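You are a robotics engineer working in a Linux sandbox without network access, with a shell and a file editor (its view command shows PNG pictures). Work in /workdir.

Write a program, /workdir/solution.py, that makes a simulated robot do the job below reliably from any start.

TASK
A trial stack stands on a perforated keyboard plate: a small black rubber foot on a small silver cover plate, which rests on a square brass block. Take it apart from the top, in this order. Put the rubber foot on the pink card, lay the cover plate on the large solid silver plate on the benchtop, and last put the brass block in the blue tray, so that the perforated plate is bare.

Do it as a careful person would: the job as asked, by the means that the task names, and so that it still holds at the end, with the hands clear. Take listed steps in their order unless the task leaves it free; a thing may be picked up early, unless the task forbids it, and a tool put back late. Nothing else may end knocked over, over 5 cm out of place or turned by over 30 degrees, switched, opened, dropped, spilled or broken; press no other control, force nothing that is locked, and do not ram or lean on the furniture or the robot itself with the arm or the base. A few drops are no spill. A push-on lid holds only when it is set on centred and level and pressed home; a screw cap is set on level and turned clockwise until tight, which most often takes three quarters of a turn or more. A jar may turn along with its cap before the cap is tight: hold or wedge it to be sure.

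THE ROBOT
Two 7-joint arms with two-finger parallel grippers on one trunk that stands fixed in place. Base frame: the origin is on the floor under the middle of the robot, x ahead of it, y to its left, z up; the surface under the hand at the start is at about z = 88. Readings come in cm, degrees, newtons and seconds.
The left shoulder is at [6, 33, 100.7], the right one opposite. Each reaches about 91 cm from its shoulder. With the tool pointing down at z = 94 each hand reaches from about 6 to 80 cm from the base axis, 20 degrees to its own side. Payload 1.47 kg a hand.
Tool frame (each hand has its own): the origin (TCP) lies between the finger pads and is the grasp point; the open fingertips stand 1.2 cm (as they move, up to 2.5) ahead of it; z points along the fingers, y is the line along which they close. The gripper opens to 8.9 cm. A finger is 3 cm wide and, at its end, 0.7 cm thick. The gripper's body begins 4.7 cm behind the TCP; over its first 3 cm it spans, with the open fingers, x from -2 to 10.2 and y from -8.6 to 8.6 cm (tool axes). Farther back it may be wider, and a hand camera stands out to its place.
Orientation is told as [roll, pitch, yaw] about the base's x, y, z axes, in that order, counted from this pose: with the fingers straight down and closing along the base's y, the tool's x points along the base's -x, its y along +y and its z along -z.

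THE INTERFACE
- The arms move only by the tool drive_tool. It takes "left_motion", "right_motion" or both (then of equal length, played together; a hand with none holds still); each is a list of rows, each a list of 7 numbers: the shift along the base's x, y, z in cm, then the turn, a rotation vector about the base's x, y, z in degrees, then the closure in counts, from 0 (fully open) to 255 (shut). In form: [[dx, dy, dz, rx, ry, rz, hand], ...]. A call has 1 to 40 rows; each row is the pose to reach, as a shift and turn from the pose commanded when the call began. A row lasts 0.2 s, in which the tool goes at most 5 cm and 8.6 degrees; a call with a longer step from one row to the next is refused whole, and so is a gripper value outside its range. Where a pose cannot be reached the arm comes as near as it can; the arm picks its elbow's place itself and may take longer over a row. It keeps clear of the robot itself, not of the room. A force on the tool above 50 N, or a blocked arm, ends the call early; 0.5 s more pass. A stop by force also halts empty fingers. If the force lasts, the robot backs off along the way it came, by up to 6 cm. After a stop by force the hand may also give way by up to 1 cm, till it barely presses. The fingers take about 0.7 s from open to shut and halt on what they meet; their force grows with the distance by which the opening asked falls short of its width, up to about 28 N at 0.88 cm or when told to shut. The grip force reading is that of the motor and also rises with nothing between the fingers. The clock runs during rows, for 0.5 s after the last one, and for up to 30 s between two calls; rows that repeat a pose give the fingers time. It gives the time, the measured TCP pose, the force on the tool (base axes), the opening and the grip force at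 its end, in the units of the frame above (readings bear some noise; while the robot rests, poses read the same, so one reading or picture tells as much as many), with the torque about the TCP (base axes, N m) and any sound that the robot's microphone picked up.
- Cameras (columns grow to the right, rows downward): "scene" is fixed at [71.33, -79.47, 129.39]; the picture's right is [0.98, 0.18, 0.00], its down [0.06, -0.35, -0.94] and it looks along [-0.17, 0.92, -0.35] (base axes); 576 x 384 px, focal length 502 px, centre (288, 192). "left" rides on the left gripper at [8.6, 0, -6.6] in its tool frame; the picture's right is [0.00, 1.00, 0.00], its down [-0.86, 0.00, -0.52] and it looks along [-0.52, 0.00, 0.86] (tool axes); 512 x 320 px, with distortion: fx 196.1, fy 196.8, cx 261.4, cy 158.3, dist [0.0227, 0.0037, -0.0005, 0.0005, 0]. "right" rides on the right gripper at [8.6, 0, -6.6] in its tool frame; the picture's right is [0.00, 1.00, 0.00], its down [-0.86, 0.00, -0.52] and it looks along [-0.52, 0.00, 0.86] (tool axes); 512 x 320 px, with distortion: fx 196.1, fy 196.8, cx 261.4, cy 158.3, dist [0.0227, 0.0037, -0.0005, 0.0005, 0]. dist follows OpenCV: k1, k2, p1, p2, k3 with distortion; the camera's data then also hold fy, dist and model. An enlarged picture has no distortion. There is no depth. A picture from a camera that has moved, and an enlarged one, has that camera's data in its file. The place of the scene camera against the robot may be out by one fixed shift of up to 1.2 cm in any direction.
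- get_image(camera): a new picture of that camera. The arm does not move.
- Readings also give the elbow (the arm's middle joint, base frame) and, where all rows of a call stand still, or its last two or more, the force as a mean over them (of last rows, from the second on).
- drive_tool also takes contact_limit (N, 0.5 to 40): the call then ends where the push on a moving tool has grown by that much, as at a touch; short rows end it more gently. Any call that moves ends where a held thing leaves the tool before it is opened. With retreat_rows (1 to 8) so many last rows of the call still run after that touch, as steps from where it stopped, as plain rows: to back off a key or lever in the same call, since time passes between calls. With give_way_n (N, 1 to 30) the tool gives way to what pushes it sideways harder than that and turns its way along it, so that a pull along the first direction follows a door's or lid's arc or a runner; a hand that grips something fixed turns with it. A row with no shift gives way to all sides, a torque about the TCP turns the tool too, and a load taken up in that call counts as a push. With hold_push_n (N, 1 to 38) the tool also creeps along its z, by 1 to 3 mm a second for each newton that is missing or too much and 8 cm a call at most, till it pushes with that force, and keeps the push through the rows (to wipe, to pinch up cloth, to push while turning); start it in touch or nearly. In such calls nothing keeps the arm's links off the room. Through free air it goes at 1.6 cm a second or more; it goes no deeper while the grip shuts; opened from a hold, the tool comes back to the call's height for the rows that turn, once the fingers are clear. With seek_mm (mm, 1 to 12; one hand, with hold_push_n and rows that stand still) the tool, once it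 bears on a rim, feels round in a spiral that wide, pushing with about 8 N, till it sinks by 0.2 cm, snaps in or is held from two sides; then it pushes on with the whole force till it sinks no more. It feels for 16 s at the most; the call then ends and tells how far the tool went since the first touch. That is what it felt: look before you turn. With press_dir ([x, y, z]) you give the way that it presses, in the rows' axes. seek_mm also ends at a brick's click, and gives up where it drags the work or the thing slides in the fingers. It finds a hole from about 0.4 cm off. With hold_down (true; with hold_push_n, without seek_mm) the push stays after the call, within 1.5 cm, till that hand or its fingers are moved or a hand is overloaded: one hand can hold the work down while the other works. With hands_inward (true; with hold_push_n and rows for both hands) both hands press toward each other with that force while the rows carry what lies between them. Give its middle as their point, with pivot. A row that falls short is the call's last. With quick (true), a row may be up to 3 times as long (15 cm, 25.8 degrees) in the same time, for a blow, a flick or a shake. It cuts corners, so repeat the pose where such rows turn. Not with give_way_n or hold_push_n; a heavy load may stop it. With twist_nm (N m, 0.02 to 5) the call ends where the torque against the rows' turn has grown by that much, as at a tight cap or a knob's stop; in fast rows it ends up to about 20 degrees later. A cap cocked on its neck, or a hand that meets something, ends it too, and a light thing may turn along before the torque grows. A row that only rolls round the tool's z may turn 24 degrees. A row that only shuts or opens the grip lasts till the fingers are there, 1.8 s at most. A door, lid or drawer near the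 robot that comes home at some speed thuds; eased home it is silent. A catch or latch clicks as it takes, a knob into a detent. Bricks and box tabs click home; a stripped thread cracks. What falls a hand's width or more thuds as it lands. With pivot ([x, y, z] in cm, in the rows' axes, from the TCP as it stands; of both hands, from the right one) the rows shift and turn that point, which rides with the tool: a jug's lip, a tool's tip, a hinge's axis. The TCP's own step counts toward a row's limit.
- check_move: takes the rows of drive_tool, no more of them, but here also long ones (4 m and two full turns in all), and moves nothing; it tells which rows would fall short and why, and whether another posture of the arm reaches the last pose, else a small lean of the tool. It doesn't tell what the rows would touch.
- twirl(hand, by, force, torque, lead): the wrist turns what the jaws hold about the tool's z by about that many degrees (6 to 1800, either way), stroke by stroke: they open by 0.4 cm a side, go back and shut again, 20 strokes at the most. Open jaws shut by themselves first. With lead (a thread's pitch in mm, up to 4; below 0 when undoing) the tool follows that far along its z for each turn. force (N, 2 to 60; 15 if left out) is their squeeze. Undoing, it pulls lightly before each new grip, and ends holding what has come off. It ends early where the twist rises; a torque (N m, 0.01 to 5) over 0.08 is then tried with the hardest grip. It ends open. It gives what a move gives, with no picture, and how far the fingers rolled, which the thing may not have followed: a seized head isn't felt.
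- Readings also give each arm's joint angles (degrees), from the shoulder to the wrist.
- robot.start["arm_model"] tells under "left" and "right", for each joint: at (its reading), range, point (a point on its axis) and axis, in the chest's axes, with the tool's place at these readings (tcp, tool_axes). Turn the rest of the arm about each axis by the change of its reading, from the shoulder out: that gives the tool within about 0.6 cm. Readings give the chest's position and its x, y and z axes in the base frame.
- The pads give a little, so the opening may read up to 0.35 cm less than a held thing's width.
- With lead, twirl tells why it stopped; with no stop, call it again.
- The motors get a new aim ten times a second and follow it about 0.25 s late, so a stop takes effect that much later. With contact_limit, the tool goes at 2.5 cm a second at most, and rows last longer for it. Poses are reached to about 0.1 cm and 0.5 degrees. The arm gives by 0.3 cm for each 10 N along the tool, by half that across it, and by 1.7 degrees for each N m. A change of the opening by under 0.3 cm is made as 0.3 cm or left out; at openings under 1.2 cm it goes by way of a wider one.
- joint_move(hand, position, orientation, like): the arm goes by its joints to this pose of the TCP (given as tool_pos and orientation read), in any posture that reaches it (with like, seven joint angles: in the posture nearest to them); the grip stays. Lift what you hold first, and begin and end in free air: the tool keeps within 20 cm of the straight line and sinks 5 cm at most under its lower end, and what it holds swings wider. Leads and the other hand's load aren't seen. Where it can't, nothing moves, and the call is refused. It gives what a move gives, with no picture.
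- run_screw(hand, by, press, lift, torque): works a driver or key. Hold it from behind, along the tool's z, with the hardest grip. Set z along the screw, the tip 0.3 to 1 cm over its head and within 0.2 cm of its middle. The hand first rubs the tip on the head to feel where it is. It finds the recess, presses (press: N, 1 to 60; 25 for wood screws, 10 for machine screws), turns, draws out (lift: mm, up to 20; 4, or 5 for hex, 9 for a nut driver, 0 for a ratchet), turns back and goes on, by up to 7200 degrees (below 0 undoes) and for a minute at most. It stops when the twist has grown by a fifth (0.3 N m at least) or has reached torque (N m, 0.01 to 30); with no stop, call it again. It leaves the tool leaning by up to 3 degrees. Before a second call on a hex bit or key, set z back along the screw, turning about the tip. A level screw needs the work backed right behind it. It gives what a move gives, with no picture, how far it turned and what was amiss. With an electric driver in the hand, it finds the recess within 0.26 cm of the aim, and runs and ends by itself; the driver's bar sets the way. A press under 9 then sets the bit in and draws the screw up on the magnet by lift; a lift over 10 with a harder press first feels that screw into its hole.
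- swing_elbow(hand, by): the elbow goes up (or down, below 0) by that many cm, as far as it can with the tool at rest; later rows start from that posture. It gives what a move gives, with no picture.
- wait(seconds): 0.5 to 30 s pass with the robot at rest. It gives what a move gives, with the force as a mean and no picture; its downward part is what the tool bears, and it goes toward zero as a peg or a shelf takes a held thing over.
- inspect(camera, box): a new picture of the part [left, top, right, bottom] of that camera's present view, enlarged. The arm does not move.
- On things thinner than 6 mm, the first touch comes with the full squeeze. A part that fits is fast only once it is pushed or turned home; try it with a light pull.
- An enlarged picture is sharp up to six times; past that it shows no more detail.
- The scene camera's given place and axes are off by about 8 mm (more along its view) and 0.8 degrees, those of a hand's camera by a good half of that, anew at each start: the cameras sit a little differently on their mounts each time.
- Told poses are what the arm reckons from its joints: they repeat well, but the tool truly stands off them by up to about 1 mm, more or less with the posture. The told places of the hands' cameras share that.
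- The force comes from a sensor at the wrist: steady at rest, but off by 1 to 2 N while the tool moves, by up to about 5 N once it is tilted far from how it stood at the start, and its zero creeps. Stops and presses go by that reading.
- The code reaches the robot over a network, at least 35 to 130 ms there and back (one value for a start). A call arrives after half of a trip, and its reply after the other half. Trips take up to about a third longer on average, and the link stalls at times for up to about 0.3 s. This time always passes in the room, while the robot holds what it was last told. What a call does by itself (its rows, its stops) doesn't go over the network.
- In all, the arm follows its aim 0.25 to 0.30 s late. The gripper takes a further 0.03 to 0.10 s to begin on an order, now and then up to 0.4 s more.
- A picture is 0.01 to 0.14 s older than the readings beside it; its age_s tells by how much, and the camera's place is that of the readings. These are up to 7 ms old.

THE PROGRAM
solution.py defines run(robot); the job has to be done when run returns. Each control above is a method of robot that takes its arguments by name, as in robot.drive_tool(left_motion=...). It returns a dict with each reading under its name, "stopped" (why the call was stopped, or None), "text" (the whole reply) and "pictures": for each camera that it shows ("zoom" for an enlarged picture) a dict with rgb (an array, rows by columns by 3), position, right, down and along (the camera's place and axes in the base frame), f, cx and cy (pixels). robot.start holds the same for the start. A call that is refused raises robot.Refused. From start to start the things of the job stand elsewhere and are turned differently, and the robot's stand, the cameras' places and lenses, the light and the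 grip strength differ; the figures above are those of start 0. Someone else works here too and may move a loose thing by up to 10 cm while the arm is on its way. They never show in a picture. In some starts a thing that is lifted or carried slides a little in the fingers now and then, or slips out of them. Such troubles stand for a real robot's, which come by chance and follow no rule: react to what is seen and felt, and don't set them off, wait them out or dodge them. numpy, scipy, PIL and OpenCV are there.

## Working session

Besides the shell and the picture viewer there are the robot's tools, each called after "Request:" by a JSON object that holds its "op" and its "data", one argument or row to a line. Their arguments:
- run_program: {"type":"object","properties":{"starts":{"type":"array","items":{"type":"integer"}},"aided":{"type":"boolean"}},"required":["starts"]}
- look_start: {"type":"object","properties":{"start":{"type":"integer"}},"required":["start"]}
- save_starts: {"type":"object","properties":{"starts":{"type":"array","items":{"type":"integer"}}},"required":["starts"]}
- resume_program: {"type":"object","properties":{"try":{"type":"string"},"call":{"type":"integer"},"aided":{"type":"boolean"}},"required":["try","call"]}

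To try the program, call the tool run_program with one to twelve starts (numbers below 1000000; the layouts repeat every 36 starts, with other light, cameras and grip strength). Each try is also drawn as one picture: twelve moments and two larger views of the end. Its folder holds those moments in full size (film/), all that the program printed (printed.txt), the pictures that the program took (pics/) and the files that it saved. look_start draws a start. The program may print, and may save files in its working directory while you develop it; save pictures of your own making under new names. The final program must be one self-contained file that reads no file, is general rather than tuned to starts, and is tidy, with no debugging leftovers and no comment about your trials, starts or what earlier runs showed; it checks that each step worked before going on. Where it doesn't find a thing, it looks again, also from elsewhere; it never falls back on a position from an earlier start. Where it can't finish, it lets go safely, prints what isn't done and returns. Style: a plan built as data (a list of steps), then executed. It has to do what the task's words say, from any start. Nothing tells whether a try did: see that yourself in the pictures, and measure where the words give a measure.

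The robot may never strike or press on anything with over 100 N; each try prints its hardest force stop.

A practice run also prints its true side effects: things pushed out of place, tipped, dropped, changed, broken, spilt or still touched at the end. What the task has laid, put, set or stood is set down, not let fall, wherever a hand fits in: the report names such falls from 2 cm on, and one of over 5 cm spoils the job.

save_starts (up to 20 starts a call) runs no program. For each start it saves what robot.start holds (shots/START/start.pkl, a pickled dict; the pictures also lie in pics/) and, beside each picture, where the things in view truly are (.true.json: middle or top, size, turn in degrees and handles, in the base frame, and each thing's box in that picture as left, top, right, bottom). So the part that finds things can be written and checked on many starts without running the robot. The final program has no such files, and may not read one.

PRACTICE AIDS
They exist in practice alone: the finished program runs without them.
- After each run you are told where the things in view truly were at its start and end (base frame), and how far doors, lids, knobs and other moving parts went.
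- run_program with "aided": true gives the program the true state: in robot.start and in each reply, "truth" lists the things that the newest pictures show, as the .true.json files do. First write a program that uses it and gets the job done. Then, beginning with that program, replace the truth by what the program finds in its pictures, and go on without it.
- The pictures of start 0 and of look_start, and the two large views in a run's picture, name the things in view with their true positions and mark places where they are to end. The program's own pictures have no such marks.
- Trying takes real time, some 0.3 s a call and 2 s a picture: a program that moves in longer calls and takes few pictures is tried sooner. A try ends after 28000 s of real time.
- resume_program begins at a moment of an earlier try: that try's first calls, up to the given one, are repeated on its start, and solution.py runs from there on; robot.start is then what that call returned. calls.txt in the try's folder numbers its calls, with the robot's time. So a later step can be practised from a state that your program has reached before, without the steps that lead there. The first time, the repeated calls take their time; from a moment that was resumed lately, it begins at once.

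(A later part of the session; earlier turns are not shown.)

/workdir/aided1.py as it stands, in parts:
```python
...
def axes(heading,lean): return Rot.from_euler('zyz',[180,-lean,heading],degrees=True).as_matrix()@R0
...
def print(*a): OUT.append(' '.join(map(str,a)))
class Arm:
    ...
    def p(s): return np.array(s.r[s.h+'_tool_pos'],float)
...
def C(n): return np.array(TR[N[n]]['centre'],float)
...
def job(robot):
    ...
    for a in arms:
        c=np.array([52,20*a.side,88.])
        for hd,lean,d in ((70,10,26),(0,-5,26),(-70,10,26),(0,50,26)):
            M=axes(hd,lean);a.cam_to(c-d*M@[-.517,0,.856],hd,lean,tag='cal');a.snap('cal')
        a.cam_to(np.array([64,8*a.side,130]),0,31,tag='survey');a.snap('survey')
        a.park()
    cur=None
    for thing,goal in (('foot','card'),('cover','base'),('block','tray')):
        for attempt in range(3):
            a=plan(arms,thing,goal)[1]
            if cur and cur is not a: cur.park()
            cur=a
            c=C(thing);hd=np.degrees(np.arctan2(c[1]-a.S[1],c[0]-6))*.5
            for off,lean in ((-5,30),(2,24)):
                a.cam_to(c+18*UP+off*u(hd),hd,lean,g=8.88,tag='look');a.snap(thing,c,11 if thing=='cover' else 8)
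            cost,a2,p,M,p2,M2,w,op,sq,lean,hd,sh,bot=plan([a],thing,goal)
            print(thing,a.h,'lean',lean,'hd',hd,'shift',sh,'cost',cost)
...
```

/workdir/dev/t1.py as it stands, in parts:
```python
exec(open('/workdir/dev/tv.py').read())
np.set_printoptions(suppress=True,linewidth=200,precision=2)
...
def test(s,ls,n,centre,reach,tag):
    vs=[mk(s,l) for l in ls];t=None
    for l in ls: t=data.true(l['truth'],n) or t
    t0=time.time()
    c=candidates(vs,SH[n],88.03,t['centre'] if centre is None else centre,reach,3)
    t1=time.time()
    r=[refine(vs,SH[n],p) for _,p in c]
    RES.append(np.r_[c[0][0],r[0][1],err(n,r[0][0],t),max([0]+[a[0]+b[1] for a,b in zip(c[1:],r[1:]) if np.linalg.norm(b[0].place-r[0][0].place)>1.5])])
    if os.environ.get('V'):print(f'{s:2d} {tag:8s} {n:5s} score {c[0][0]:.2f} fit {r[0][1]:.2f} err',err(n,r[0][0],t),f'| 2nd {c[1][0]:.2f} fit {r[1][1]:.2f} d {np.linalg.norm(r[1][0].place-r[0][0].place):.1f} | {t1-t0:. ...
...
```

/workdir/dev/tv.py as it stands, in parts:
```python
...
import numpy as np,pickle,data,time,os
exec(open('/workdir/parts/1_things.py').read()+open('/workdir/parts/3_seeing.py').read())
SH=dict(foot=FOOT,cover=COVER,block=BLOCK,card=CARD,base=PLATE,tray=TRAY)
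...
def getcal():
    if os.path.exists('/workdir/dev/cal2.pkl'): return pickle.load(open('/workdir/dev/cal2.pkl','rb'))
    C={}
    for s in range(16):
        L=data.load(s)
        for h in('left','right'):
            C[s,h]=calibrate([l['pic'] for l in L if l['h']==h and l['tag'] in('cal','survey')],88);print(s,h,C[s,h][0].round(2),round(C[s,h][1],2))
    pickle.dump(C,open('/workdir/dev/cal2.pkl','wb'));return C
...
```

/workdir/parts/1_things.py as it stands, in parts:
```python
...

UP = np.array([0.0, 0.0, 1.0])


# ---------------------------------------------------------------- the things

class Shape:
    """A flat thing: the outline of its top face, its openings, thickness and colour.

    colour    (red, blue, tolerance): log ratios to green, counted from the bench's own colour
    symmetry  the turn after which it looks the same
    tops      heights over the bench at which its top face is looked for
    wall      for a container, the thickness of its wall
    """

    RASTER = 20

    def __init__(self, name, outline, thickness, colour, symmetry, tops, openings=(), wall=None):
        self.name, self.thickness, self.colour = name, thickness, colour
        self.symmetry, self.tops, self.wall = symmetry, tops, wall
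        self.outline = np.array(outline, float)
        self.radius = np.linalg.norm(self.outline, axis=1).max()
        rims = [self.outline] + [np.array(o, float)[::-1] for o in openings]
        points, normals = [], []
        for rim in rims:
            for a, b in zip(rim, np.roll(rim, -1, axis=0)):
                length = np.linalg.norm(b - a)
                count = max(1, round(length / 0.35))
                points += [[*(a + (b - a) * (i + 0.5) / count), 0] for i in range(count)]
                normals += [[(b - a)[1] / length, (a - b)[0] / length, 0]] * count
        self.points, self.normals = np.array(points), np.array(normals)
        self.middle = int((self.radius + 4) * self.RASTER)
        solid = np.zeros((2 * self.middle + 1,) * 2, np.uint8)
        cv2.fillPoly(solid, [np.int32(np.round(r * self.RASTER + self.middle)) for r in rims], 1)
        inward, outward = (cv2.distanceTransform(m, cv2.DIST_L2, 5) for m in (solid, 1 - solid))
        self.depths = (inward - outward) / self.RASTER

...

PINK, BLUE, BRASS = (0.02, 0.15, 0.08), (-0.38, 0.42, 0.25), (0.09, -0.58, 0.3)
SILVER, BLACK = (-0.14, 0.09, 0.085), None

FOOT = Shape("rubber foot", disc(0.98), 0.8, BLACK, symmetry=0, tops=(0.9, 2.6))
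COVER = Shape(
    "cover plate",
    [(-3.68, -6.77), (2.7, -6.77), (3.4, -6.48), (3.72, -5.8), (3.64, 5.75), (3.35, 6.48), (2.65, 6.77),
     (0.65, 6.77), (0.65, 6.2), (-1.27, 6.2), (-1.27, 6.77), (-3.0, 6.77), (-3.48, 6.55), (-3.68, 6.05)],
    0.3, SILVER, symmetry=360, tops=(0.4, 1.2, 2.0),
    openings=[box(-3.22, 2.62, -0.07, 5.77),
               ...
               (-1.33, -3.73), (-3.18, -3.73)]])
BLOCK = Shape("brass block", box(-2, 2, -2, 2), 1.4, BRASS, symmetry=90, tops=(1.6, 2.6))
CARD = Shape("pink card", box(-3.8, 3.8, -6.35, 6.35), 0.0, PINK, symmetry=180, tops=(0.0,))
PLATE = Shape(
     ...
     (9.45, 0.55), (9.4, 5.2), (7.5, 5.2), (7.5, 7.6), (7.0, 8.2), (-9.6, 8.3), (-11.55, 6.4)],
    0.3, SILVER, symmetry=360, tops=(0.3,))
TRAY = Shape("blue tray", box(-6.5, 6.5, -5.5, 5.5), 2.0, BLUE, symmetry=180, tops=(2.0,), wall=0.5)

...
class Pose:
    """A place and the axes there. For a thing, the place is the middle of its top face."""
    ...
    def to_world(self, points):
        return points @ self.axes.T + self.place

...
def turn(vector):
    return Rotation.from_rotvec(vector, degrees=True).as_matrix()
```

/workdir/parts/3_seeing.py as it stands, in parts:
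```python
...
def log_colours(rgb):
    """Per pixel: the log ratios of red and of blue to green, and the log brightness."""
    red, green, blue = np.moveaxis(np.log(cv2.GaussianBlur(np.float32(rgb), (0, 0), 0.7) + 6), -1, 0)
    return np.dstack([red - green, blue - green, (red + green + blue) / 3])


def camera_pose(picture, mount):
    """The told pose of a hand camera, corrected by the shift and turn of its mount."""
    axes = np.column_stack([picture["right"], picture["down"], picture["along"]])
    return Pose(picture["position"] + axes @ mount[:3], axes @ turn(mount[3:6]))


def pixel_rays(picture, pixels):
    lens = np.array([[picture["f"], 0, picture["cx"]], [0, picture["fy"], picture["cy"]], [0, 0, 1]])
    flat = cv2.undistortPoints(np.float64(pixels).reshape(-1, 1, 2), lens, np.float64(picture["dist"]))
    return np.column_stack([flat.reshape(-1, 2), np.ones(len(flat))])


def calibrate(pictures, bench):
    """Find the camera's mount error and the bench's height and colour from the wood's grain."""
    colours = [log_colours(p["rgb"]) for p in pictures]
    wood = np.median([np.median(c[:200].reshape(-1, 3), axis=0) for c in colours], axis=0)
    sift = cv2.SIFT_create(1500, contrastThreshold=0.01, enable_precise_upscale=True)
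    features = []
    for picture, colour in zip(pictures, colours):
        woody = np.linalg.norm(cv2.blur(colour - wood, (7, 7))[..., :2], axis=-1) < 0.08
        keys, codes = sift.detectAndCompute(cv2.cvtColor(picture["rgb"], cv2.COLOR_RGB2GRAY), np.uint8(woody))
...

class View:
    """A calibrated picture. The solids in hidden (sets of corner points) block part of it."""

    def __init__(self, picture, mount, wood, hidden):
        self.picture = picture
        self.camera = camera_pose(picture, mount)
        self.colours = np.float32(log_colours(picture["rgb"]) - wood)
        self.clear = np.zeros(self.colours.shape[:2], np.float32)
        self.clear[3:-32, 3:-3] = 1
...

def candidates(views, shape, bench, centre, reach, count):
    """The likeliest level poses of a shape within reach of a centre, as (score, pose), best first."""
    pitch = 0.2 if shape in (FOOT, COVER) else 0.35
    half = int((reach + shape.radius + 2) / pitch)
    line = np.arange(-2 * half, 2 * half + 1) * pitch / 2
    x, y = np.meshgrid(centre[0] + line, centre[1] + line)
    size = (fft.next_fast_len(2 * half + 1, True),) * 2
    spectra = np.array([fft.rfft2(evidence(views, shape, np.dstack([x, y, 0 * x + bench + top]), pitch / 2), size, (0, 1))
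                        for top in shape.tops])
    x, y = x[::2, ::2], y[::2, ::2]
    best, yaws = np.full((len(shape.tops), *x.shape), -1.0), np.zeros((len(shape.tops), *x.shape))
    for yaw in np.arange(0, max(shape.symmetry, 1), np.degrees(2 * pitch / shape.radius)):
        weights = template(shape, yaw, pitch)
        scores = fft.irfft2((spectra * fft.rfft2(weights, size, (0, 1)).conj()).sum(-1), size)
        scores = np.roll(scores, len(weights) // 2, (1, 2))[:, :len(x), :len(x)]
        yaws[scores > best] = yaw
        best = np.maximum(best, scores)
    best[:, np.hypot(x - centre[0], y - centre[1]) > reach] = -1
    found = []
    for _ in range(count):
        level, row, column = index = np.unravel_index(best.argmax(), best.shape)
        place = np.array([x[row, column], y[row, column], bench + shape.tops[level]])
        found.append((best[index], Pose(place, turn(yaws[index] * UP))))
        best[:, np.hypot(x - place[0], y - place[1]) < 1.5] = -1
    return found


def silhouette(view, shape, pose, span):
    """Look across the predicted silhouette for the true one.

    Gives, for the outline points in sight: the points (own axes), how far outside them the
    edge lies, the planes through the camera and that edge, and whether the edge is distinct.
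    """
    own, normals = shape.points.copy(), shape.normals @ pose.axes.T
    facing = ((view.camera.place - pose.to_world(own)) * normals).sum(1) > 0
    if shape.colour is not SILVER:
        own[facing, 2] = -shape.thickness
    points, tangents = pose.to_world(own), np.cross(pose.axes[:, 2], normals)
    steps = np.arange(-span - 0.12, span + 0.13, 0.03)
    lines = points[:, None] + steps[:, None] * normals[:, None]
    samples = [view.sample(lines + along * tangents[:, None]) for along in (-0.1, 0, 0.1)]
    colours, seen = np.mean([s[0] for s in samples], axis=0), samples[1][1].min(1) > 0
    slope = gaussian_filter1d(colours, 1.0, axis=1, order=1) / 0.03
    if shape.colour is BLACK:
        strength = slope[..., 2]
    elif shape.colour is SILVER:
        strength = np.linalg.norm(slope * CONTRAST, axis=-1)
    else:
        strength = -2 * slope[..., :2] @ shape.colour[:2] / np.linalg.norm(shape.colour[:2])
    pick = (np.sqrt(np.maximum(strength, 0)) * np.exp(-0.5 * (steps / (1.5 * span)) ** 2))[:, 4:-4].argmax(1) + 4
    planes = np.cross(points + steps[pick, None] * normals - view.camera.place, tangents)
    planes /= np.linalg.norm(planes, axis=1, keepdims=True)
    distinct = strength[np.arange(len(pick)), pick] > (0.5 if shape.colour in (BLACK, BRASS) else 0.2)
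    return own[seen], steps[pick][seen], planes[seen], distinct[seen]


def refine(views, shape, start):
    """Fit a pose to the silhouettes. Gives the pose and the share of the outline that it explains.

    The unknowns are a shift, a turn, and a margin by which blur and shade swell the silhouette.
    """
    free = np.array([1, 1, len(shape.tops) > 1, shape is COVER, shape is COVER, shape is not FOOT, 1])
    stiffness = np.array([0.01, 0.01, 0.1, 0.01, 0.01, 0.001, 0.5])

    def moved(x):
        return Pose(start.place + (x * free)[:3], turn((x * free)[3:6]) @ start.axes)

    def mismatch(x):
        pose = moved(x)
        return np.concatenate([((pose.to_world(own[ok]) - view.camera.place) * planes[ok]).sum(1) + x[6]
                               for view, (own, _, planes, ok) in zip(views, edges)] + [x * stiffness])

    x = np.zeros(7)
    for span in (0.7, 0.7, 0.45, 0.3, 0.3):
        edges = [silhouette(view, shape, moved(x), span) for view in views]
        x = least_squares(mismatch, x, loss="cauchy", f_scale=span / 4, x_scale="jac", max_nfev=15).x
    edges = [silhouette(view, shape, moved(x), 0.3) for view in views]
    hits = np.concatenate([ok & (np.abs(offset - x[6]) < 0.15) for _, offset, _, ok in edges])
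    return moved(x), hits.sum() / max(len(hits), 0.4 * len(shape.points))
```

View /workdir/v/a.png

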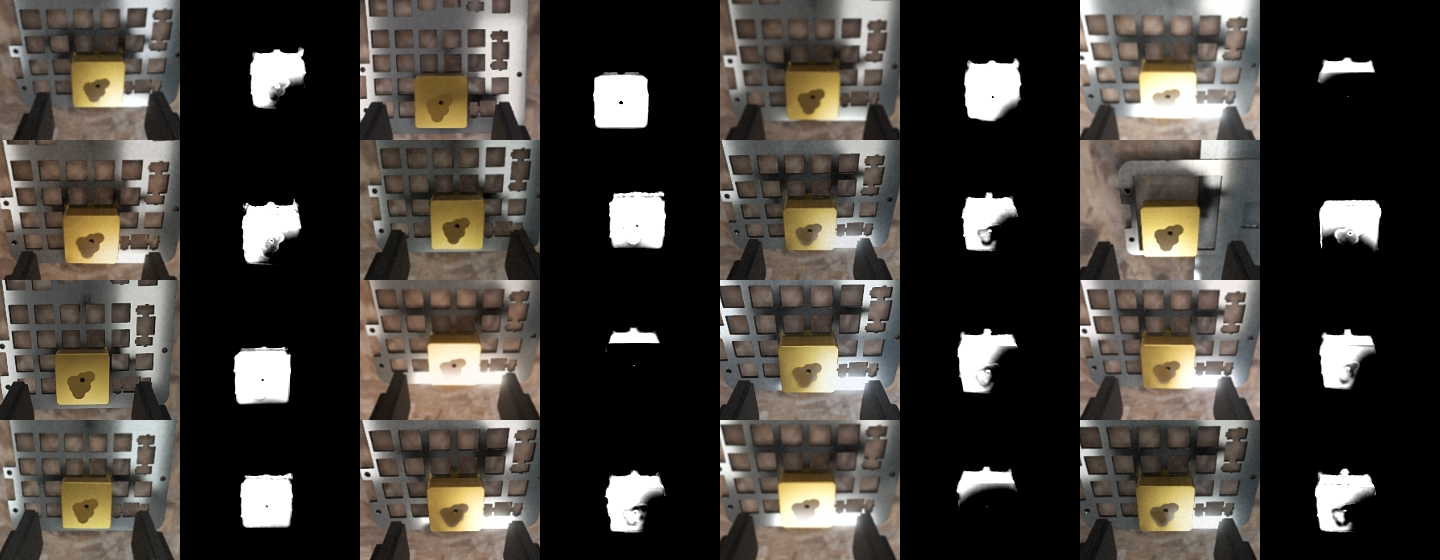

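```bash
cd /workdir && python3 - <<'E'
s=open('parts/3_seeing.py').read()
a=s.index('def refine(')
s=s[:a]+'''def refine(views, shape, start, tops):
    """Fit a pose to the silhouettes. Gives the pose and the share of the outline that it explains.

    The unknowns are a shift, a turn, and a margin by which blur and shade swell the silhouette.
    """
    fixed, tilt = 1e6, 0.5 if shape is COVER else 1e6
    stiffness = np.array([0.01, 0.01, 0.01 if len(tops) > 1 else fixed, tilt, tilt, 0.01 if shape.symmetry else fixed, 1])
    x, pose = np.zeros(7), start
    for span in (0.7, 0.7, 0.45, 0.3, 0.3):
        own, _, eyes, planes, distinct = (np.concatenate(part) for part in
                                          zip(*(silhouette(view, shape, pose, span) for view in views)))
        for _ in range(4):
            points = pose.to_world(own)
            misses = ((points - eyes) * planes).sum(1) + x[6]
            slopes = np.column_stack([planes, np.cross(points - pose.place, planes), np.ones(len(own))])
            weighted = slopes.T * (distinct / (1 + (4 * misses / span) ** 2))
            x -= np.linalg.solve(weighted @ slopes + np.diag(stiffness), weighted @ misses + stiffness * x)
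            pose = Pose(start.place + x[:3], turn(np.degrees(x[3:6])) @ start.axes)
    hits = distinct & (np.abs(misses) < 0.12)
    return pose, hits.sum() / max(len(hits), 0.4 * len(shape.points))


def find(views, shape, bench, centre, reach, tops=None):
    """The best pose of a shape within reach of a centre, or None where nothing fits well enough."""
    best, least = None, shape.certainty
    for score, start in candidates(views, shape, bench, centre, reach, tops):
        pose, explained = refine(views, shape, start, tops or shape.tops)
        if score + explained > least and -0.7 < pose.place[2] - bench - shape.thickness < 3:
            best, least = pose, score + explained
    return best


'''
s=s.replace("def refine(views, shape, start, tops)","def refine(views, shape, start, tops)")
s=s.replace('''    Gives, for the outline points in sight: the points (own axes), how far outside them the
    edge lies, the planes through the camera and that edge, and whether the edge is distinct.''','''    Gives, for the outline points in sight: the points (own axes), the camera's place, the
    normal of the plane through the camera and the edge found, and whether that edge is distinct.''')
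s=s.replace("return own[seen], steps[pick][seen], planes[seen], distinct[seen]","return own[seen], np.tile(view.camera.place, (seen.sum(), 1)), planes[seen], distinct[seen]")
s=s.replace("own, _, eyes, planes, distinct = (np.concatenate(part) for part in\n                                          zip(*(silhouette(view, shape, pose, span) for view in views)))","edges = [silhouette(view, shape, pose, span) for view in views]\n        own, eyes, planes, distinct = map(np.concatenate, zip(*edges))")
s=s.replace("def candidates(views, shape, bench, centre, reach, count):","def candidates(views, shape, bench, centre, reach, tops=None):")
s=s.replace('''    pitch = 0.2 if shape in''','''    tops = tops or shape.tops
    pitch = 0.2 if shape in''')
a=s.index('def candidates(');b=s.index('def silhouette(')
s=s[:a]+s[a:b].replace("for top in shape.tops","for top in tops").replace("len(shape.tops)","len(tops)").replace("shape.tops[level]","tops[level]").replace("range(count)","range(3)").replace("The likeliest level","The three likeliest level")+s[b:]
a=s.index('def calibrate(');b=s.index('class View')
s=s[:a]+'''def calibrate(shots, bench):
    """Match the wood's grain between the (hand, picture) shots.

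    Gives each hand camera's mount error, the wood's colour in each, and the height of the bench.
    """
    wood = {hand: np.median([np.median(log_colours(p["rgb"])[:200], axis=(0, 1)) for h, p in shots if h == hand], axis=0)
            for hand in HANDS}
    sift = cv2.SIFT_create(1500, contrastThreshold=0.01, enable_precise_upscale=True)
    features = []
    for hand, picture in shots:
        woody = np.linalg.norm(cv2.blur(log_colours(picture["rgb"]) - wood[hand], (7, 7))[..., :2], axis=-1) < 0.08
        keys, codes = sift.detectAndCompute(cv2.cvtColor(picture["rgb"], cv2.COLOR_RGB2GRAY), np.uint8(woody))
        if len(keys) > 1:
            features.append(((hand, picture), pixel_rays(picture, [k.pt for k in keys]), codes))

    def mounts(x):
        return dict(zip(HANDS, (x[:6], x[6:12])))

    def on_bench(shot, rays, x):
        camera = camera_pose(shot[1], mounts(x)[shot[0]])
        rays = rays @ camera.axes.T
        return (camera.place + rays * (x[12] - camera.place[2]) / rays[:, 2:])[:, :2]

    def mismatch(x):
        return np.concatenate([(on_bench(one, a, x) - on_bench(two, b, x)).ravel() for one, a, two, b in pairs])

    guess, pairs = np.r_[np.zeros(12), bench], []
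    for (one, rays1, codes1), (two, rays2, codes2) in itertools.combinations(features, 2):
        matches = [m for m, rival in cv2.BFMatcher().knnMatch(codes1, codes2, k=2) if m.distance < 0.8 * rival.distance]
        a, b = rays1[[m.queryIdx for m in matches]], rays2[[m.trainIdx for m in matches]]
        near = np.linalg.norm(on_bench(one, a, guess) - on_bench(two, b, guess), axis=1) < 4
        pairs.append((one, a[near], two, b[near]))
    if sum(len(pair[1]) for pair in pairs) < 80:
        raise Trouble("the hand cameras show too little of the bench to be calibrated")
    for scale in (0.5, 0.06):
        guess = least_squares(mismatch, guess, loss="cauchy", f_scale=scale).x
    return mounts(guess), wood, guess[12]


'''+s[b:]
open('parts/3_seeing.py','w').write(s)
s=open('parts/1_things.py').read()
s=s.replace('UP = np.array([0.0, 0.0, 1.0])\n','''UP = np.array([0.0, 0.0, 1.0])
HANDS = ("left", "right")


class Trouble(Exception):
    """The job cannot go on."""
''')
s=s.replace("symmetry, tops, openings=(), wall=None):","symmetry, tops, certainty, openings=(), wall=0):")
s=s.replace("self.symmetry, self.tops, self.wall = symmetry, tops, wall","self.symmetry, self.tops, self.certainty, self.wall = symmetry, tops, certainty, wall")
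s=s.replace('''    colour    (red, blue, tolerance): log ratios to green, counted from the bench's own colour
    symmetry  the turn after which it looks the same
    tops      heights over the bench at which its top face is looked for
    wall      for''','''    colour     (red, blue, tolerance): log ratios to green, counted from the bench's own colour
    symmetry   the turn after which it looks the same
    tops       heights over the bench at which its top face is looked for
    certainty  the least quality (0 to 2) of a fit that counts as the thing
    wall       for''')
s=s.replace("tops=(0.9, 2.6))","tops=(0.9, 2.6), certainty=1.5)").replace("tops=(0.4, 1.2, 2.0),","tops=(0.4, 1.2, 2.0), certainty=1.1,").replace("tops=(1.6, 2.6))","tops=(1.6, 2.6), certainty=1.3)").replace("tops=(0.0,))","tops=(0.0,), certainty=1.3)").replace("tops=(0.3,))","tops=(0.3,), certainty=1.15)").replace("tops=(2.0,), wall","tops=(2.0,), certainty=1.25, wall")
s=s.replace("(0.09, -0.58, 0.3)","(0.08, -0.52, 0.33)")
open('parts/1_things.py','w').write(s)
s=open('dev/tv.py').read()
s=s.replace("cal2.pkl","cal3.pkl").replace("""        for h in('left','right'):
            C[s,h]=calibrate([l['pic'] for l in L if l['h']==h and l['tag'] in('cal','survey')],88);print(s,h,C[s,h][0].round(2),round(C[s,h][1],2))""","""        t=time.time();m,w,z=calibrate([(l['h'],l['pic']) for l in L if l['tag'] in('cal','survey')],88);print(s,round(z,2),round(time.time()-t,1),end='; ')
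        for h in HANDS: C[s,h]=m[h],z,w[h]""")
open('dev/tv.py','w').write(s)
s=open('dev/t1.py').read()
s=s.replace("c=candidates(vs,SH[n],88.03,t['centre'] if centre is None else centre,reach,3)","tops=(t['centre'][2]+SH[n].thickness/2-88.03,) if tag=='hover' else None\n    c=candidates(vs,SH[n],88.03,t['centre'] if centre is None else centre,reach,tops)").replace("refine(vs,SH[n],p)","refine(vs,SH[n],p,tops or SH[n].tops)")
open('dev/t1.py','w').write(s)
E
python3 dev/tv.py; echo
( (python3 dev/t1.py look foot,cover,block; python3 dev/t1.py hover foot,cover,block) > /tmp/a.txt 2>&1 &  (python3 dev/t1.py done foot,cover,block;python3 dev/t1.py goal card,base,tray; python3 dev/t1.py survey card,base,tray) > /tmp/b.txt 2>&1; wait); cat /tmp/a.txt /tmp/b.txt | grep -v avg| cut -c1-125
```

```text
0 88.02 1.8; 1 88.04 1.9; 2 88.13 1.6; 3 88.0 1.5; 4 88.01 1.5; 5 88.05 1.6; 6 87.98 1.8; 7 88.03 1.5; 8 88.16 1.8; 9 88.02 1.5; 10 88.01 1.5; 11 88.07 1.5; 12 88.04 1.4; 13 88.01 1.4; 14 88.07 1.5; 15 88.05 1.4; 
look foot score,fit,x,y,z,yaw,tilt,false
  min [ 0.76  0.9  -0.09 -0.17 -0.44 -0.    0.    0.95] 
  max [ 0.8   0.98  0.16 -0.01 -0.17  0.    0.    1.31] minq 1.68
look cover score,fit,x,y,z,yaw,tilt,false
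  min [ 0.52  0.95 -0.12 -0.23 -0.03 -0.16  0.25  0.61] 
  max [0.66 0.98 0.16 0.15 0.23 0.33 0.97 0.81] minq 1.48
look block score,fit,x,y,z,yaw,tilt,false
  min [ 0.84  0.9  -0.07 -0.15  0.04 -0.83  0.    0.  ] 
  max [0.88 0.99 0.1  0.24 0.36 0.27 0.   1.07] minq 1.74
hover foot score,fit,x,y,z,yaw,tilt,false
  min [ 0.71  0.92  0.02 -0.21 -0.   -0.    0.    0.93] 
  max [ 0.8   1.    0.23 -0.04 -0.    0.    0.    1.22] minq 1.63
hover cover score,fit,x,y,z,yaw,tilt,false
  min [ 0.47  0.77 -0.18 -0.18  0.   -0.09  0.36  0.71] 
  max [0.65 0.96 0.13 0.13 0.   1.13 2.13 0.92] minq 1.33
hover block score,fit,x,y,z,yaw,tilt,false
  min [ 0.23  0.45 -0.16 -0.23 -0.   -3.73  0.    0.  ] 
  max [0.84 1.   3.8  0.28 0.   1.79 0.   1.05] minq 0.69
done foot score,fit,x,y,z,yaw,tilt,false
  min [ 0.92  1.   -0.08 -0.1  -0.27 -0.    0.    0.49] 
  max [ 0.95  1.    0.08  0.07 -0.09  0.    0.    1.23] minq 1.92
done cover score,fit,x,y,z,yaw,tilt,false
  min [ 0.36  0.78 -0.19 -0.16 -0.02 -0.21  0.14  0.73] 
  max [0.53 0.88 0.16 0.2  0.24 0.9  1.98 0.93] minq 1.18
done block score,fit,x,y,z,yaw,tilt,false
  min [ 0.85  1.   -0.09 -0.16  0.02 -0.42  0.    0.  ] 
  max [0.93 1.   0.14 0.11 0.25 1.14 0.   0.81] minq 1.85
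goal card score,fit,x,y,z,yaw,tilt,false
  min [ 0.59  0.95 -0.13 -0.07  0.03 -0.34  0.    0.  ] 
  max [0.67 1.   0.13 0.07 0.03 0.26 0.   1.13] minq 1.59
goal base score,fit,x,y,z,yaw,tilt,false
  min [ 0.34  0.9  -0.26 -0.19  0.08  0.21  0.    0.  ] 
  max [0.52 1.   0.15 0.19 0.08 1.28 0.   1.33] minq 1.24
goal tray score,fit,x,y,z,yaw,tilt,false
  min [ 0.51  0.92 -0.18 -0.15  0.03 -0.46  0.    0.  ] 
  max [0.68 0.98 0.21 0.17 0.03 0.7  0.   1.14] minq 1.45
survey card score,fit,x,y,z,yaw,tilt,false
  min [ 0.83  0.91 -0.05 -0.09  0.03 -0.33  0.    1.01] 
  max [0.89 1.   0.09 0.04 0.03 0.23 0.   1.14] minq 1.74
survey base score,fit,x,y,z,yaw,tilt,false
  min [ 0.77  0.91 -0.11 -0.11  0.08  0.6   0.    1.14] 
  max [0.87 0.98 0.14 0.2  0.08 1.09 0.   1.31] minq 1.71
survey tray score,fit,x,y,z,yaw,tilt,false
  min [ 0.51  0.46 -0.11 -0.34  0.03 -0.18  0.    0.  ] 
  max [ 0.91  0.95  1.31  0.04  0.03 86.73  0.    1.16] minq 0.96
```

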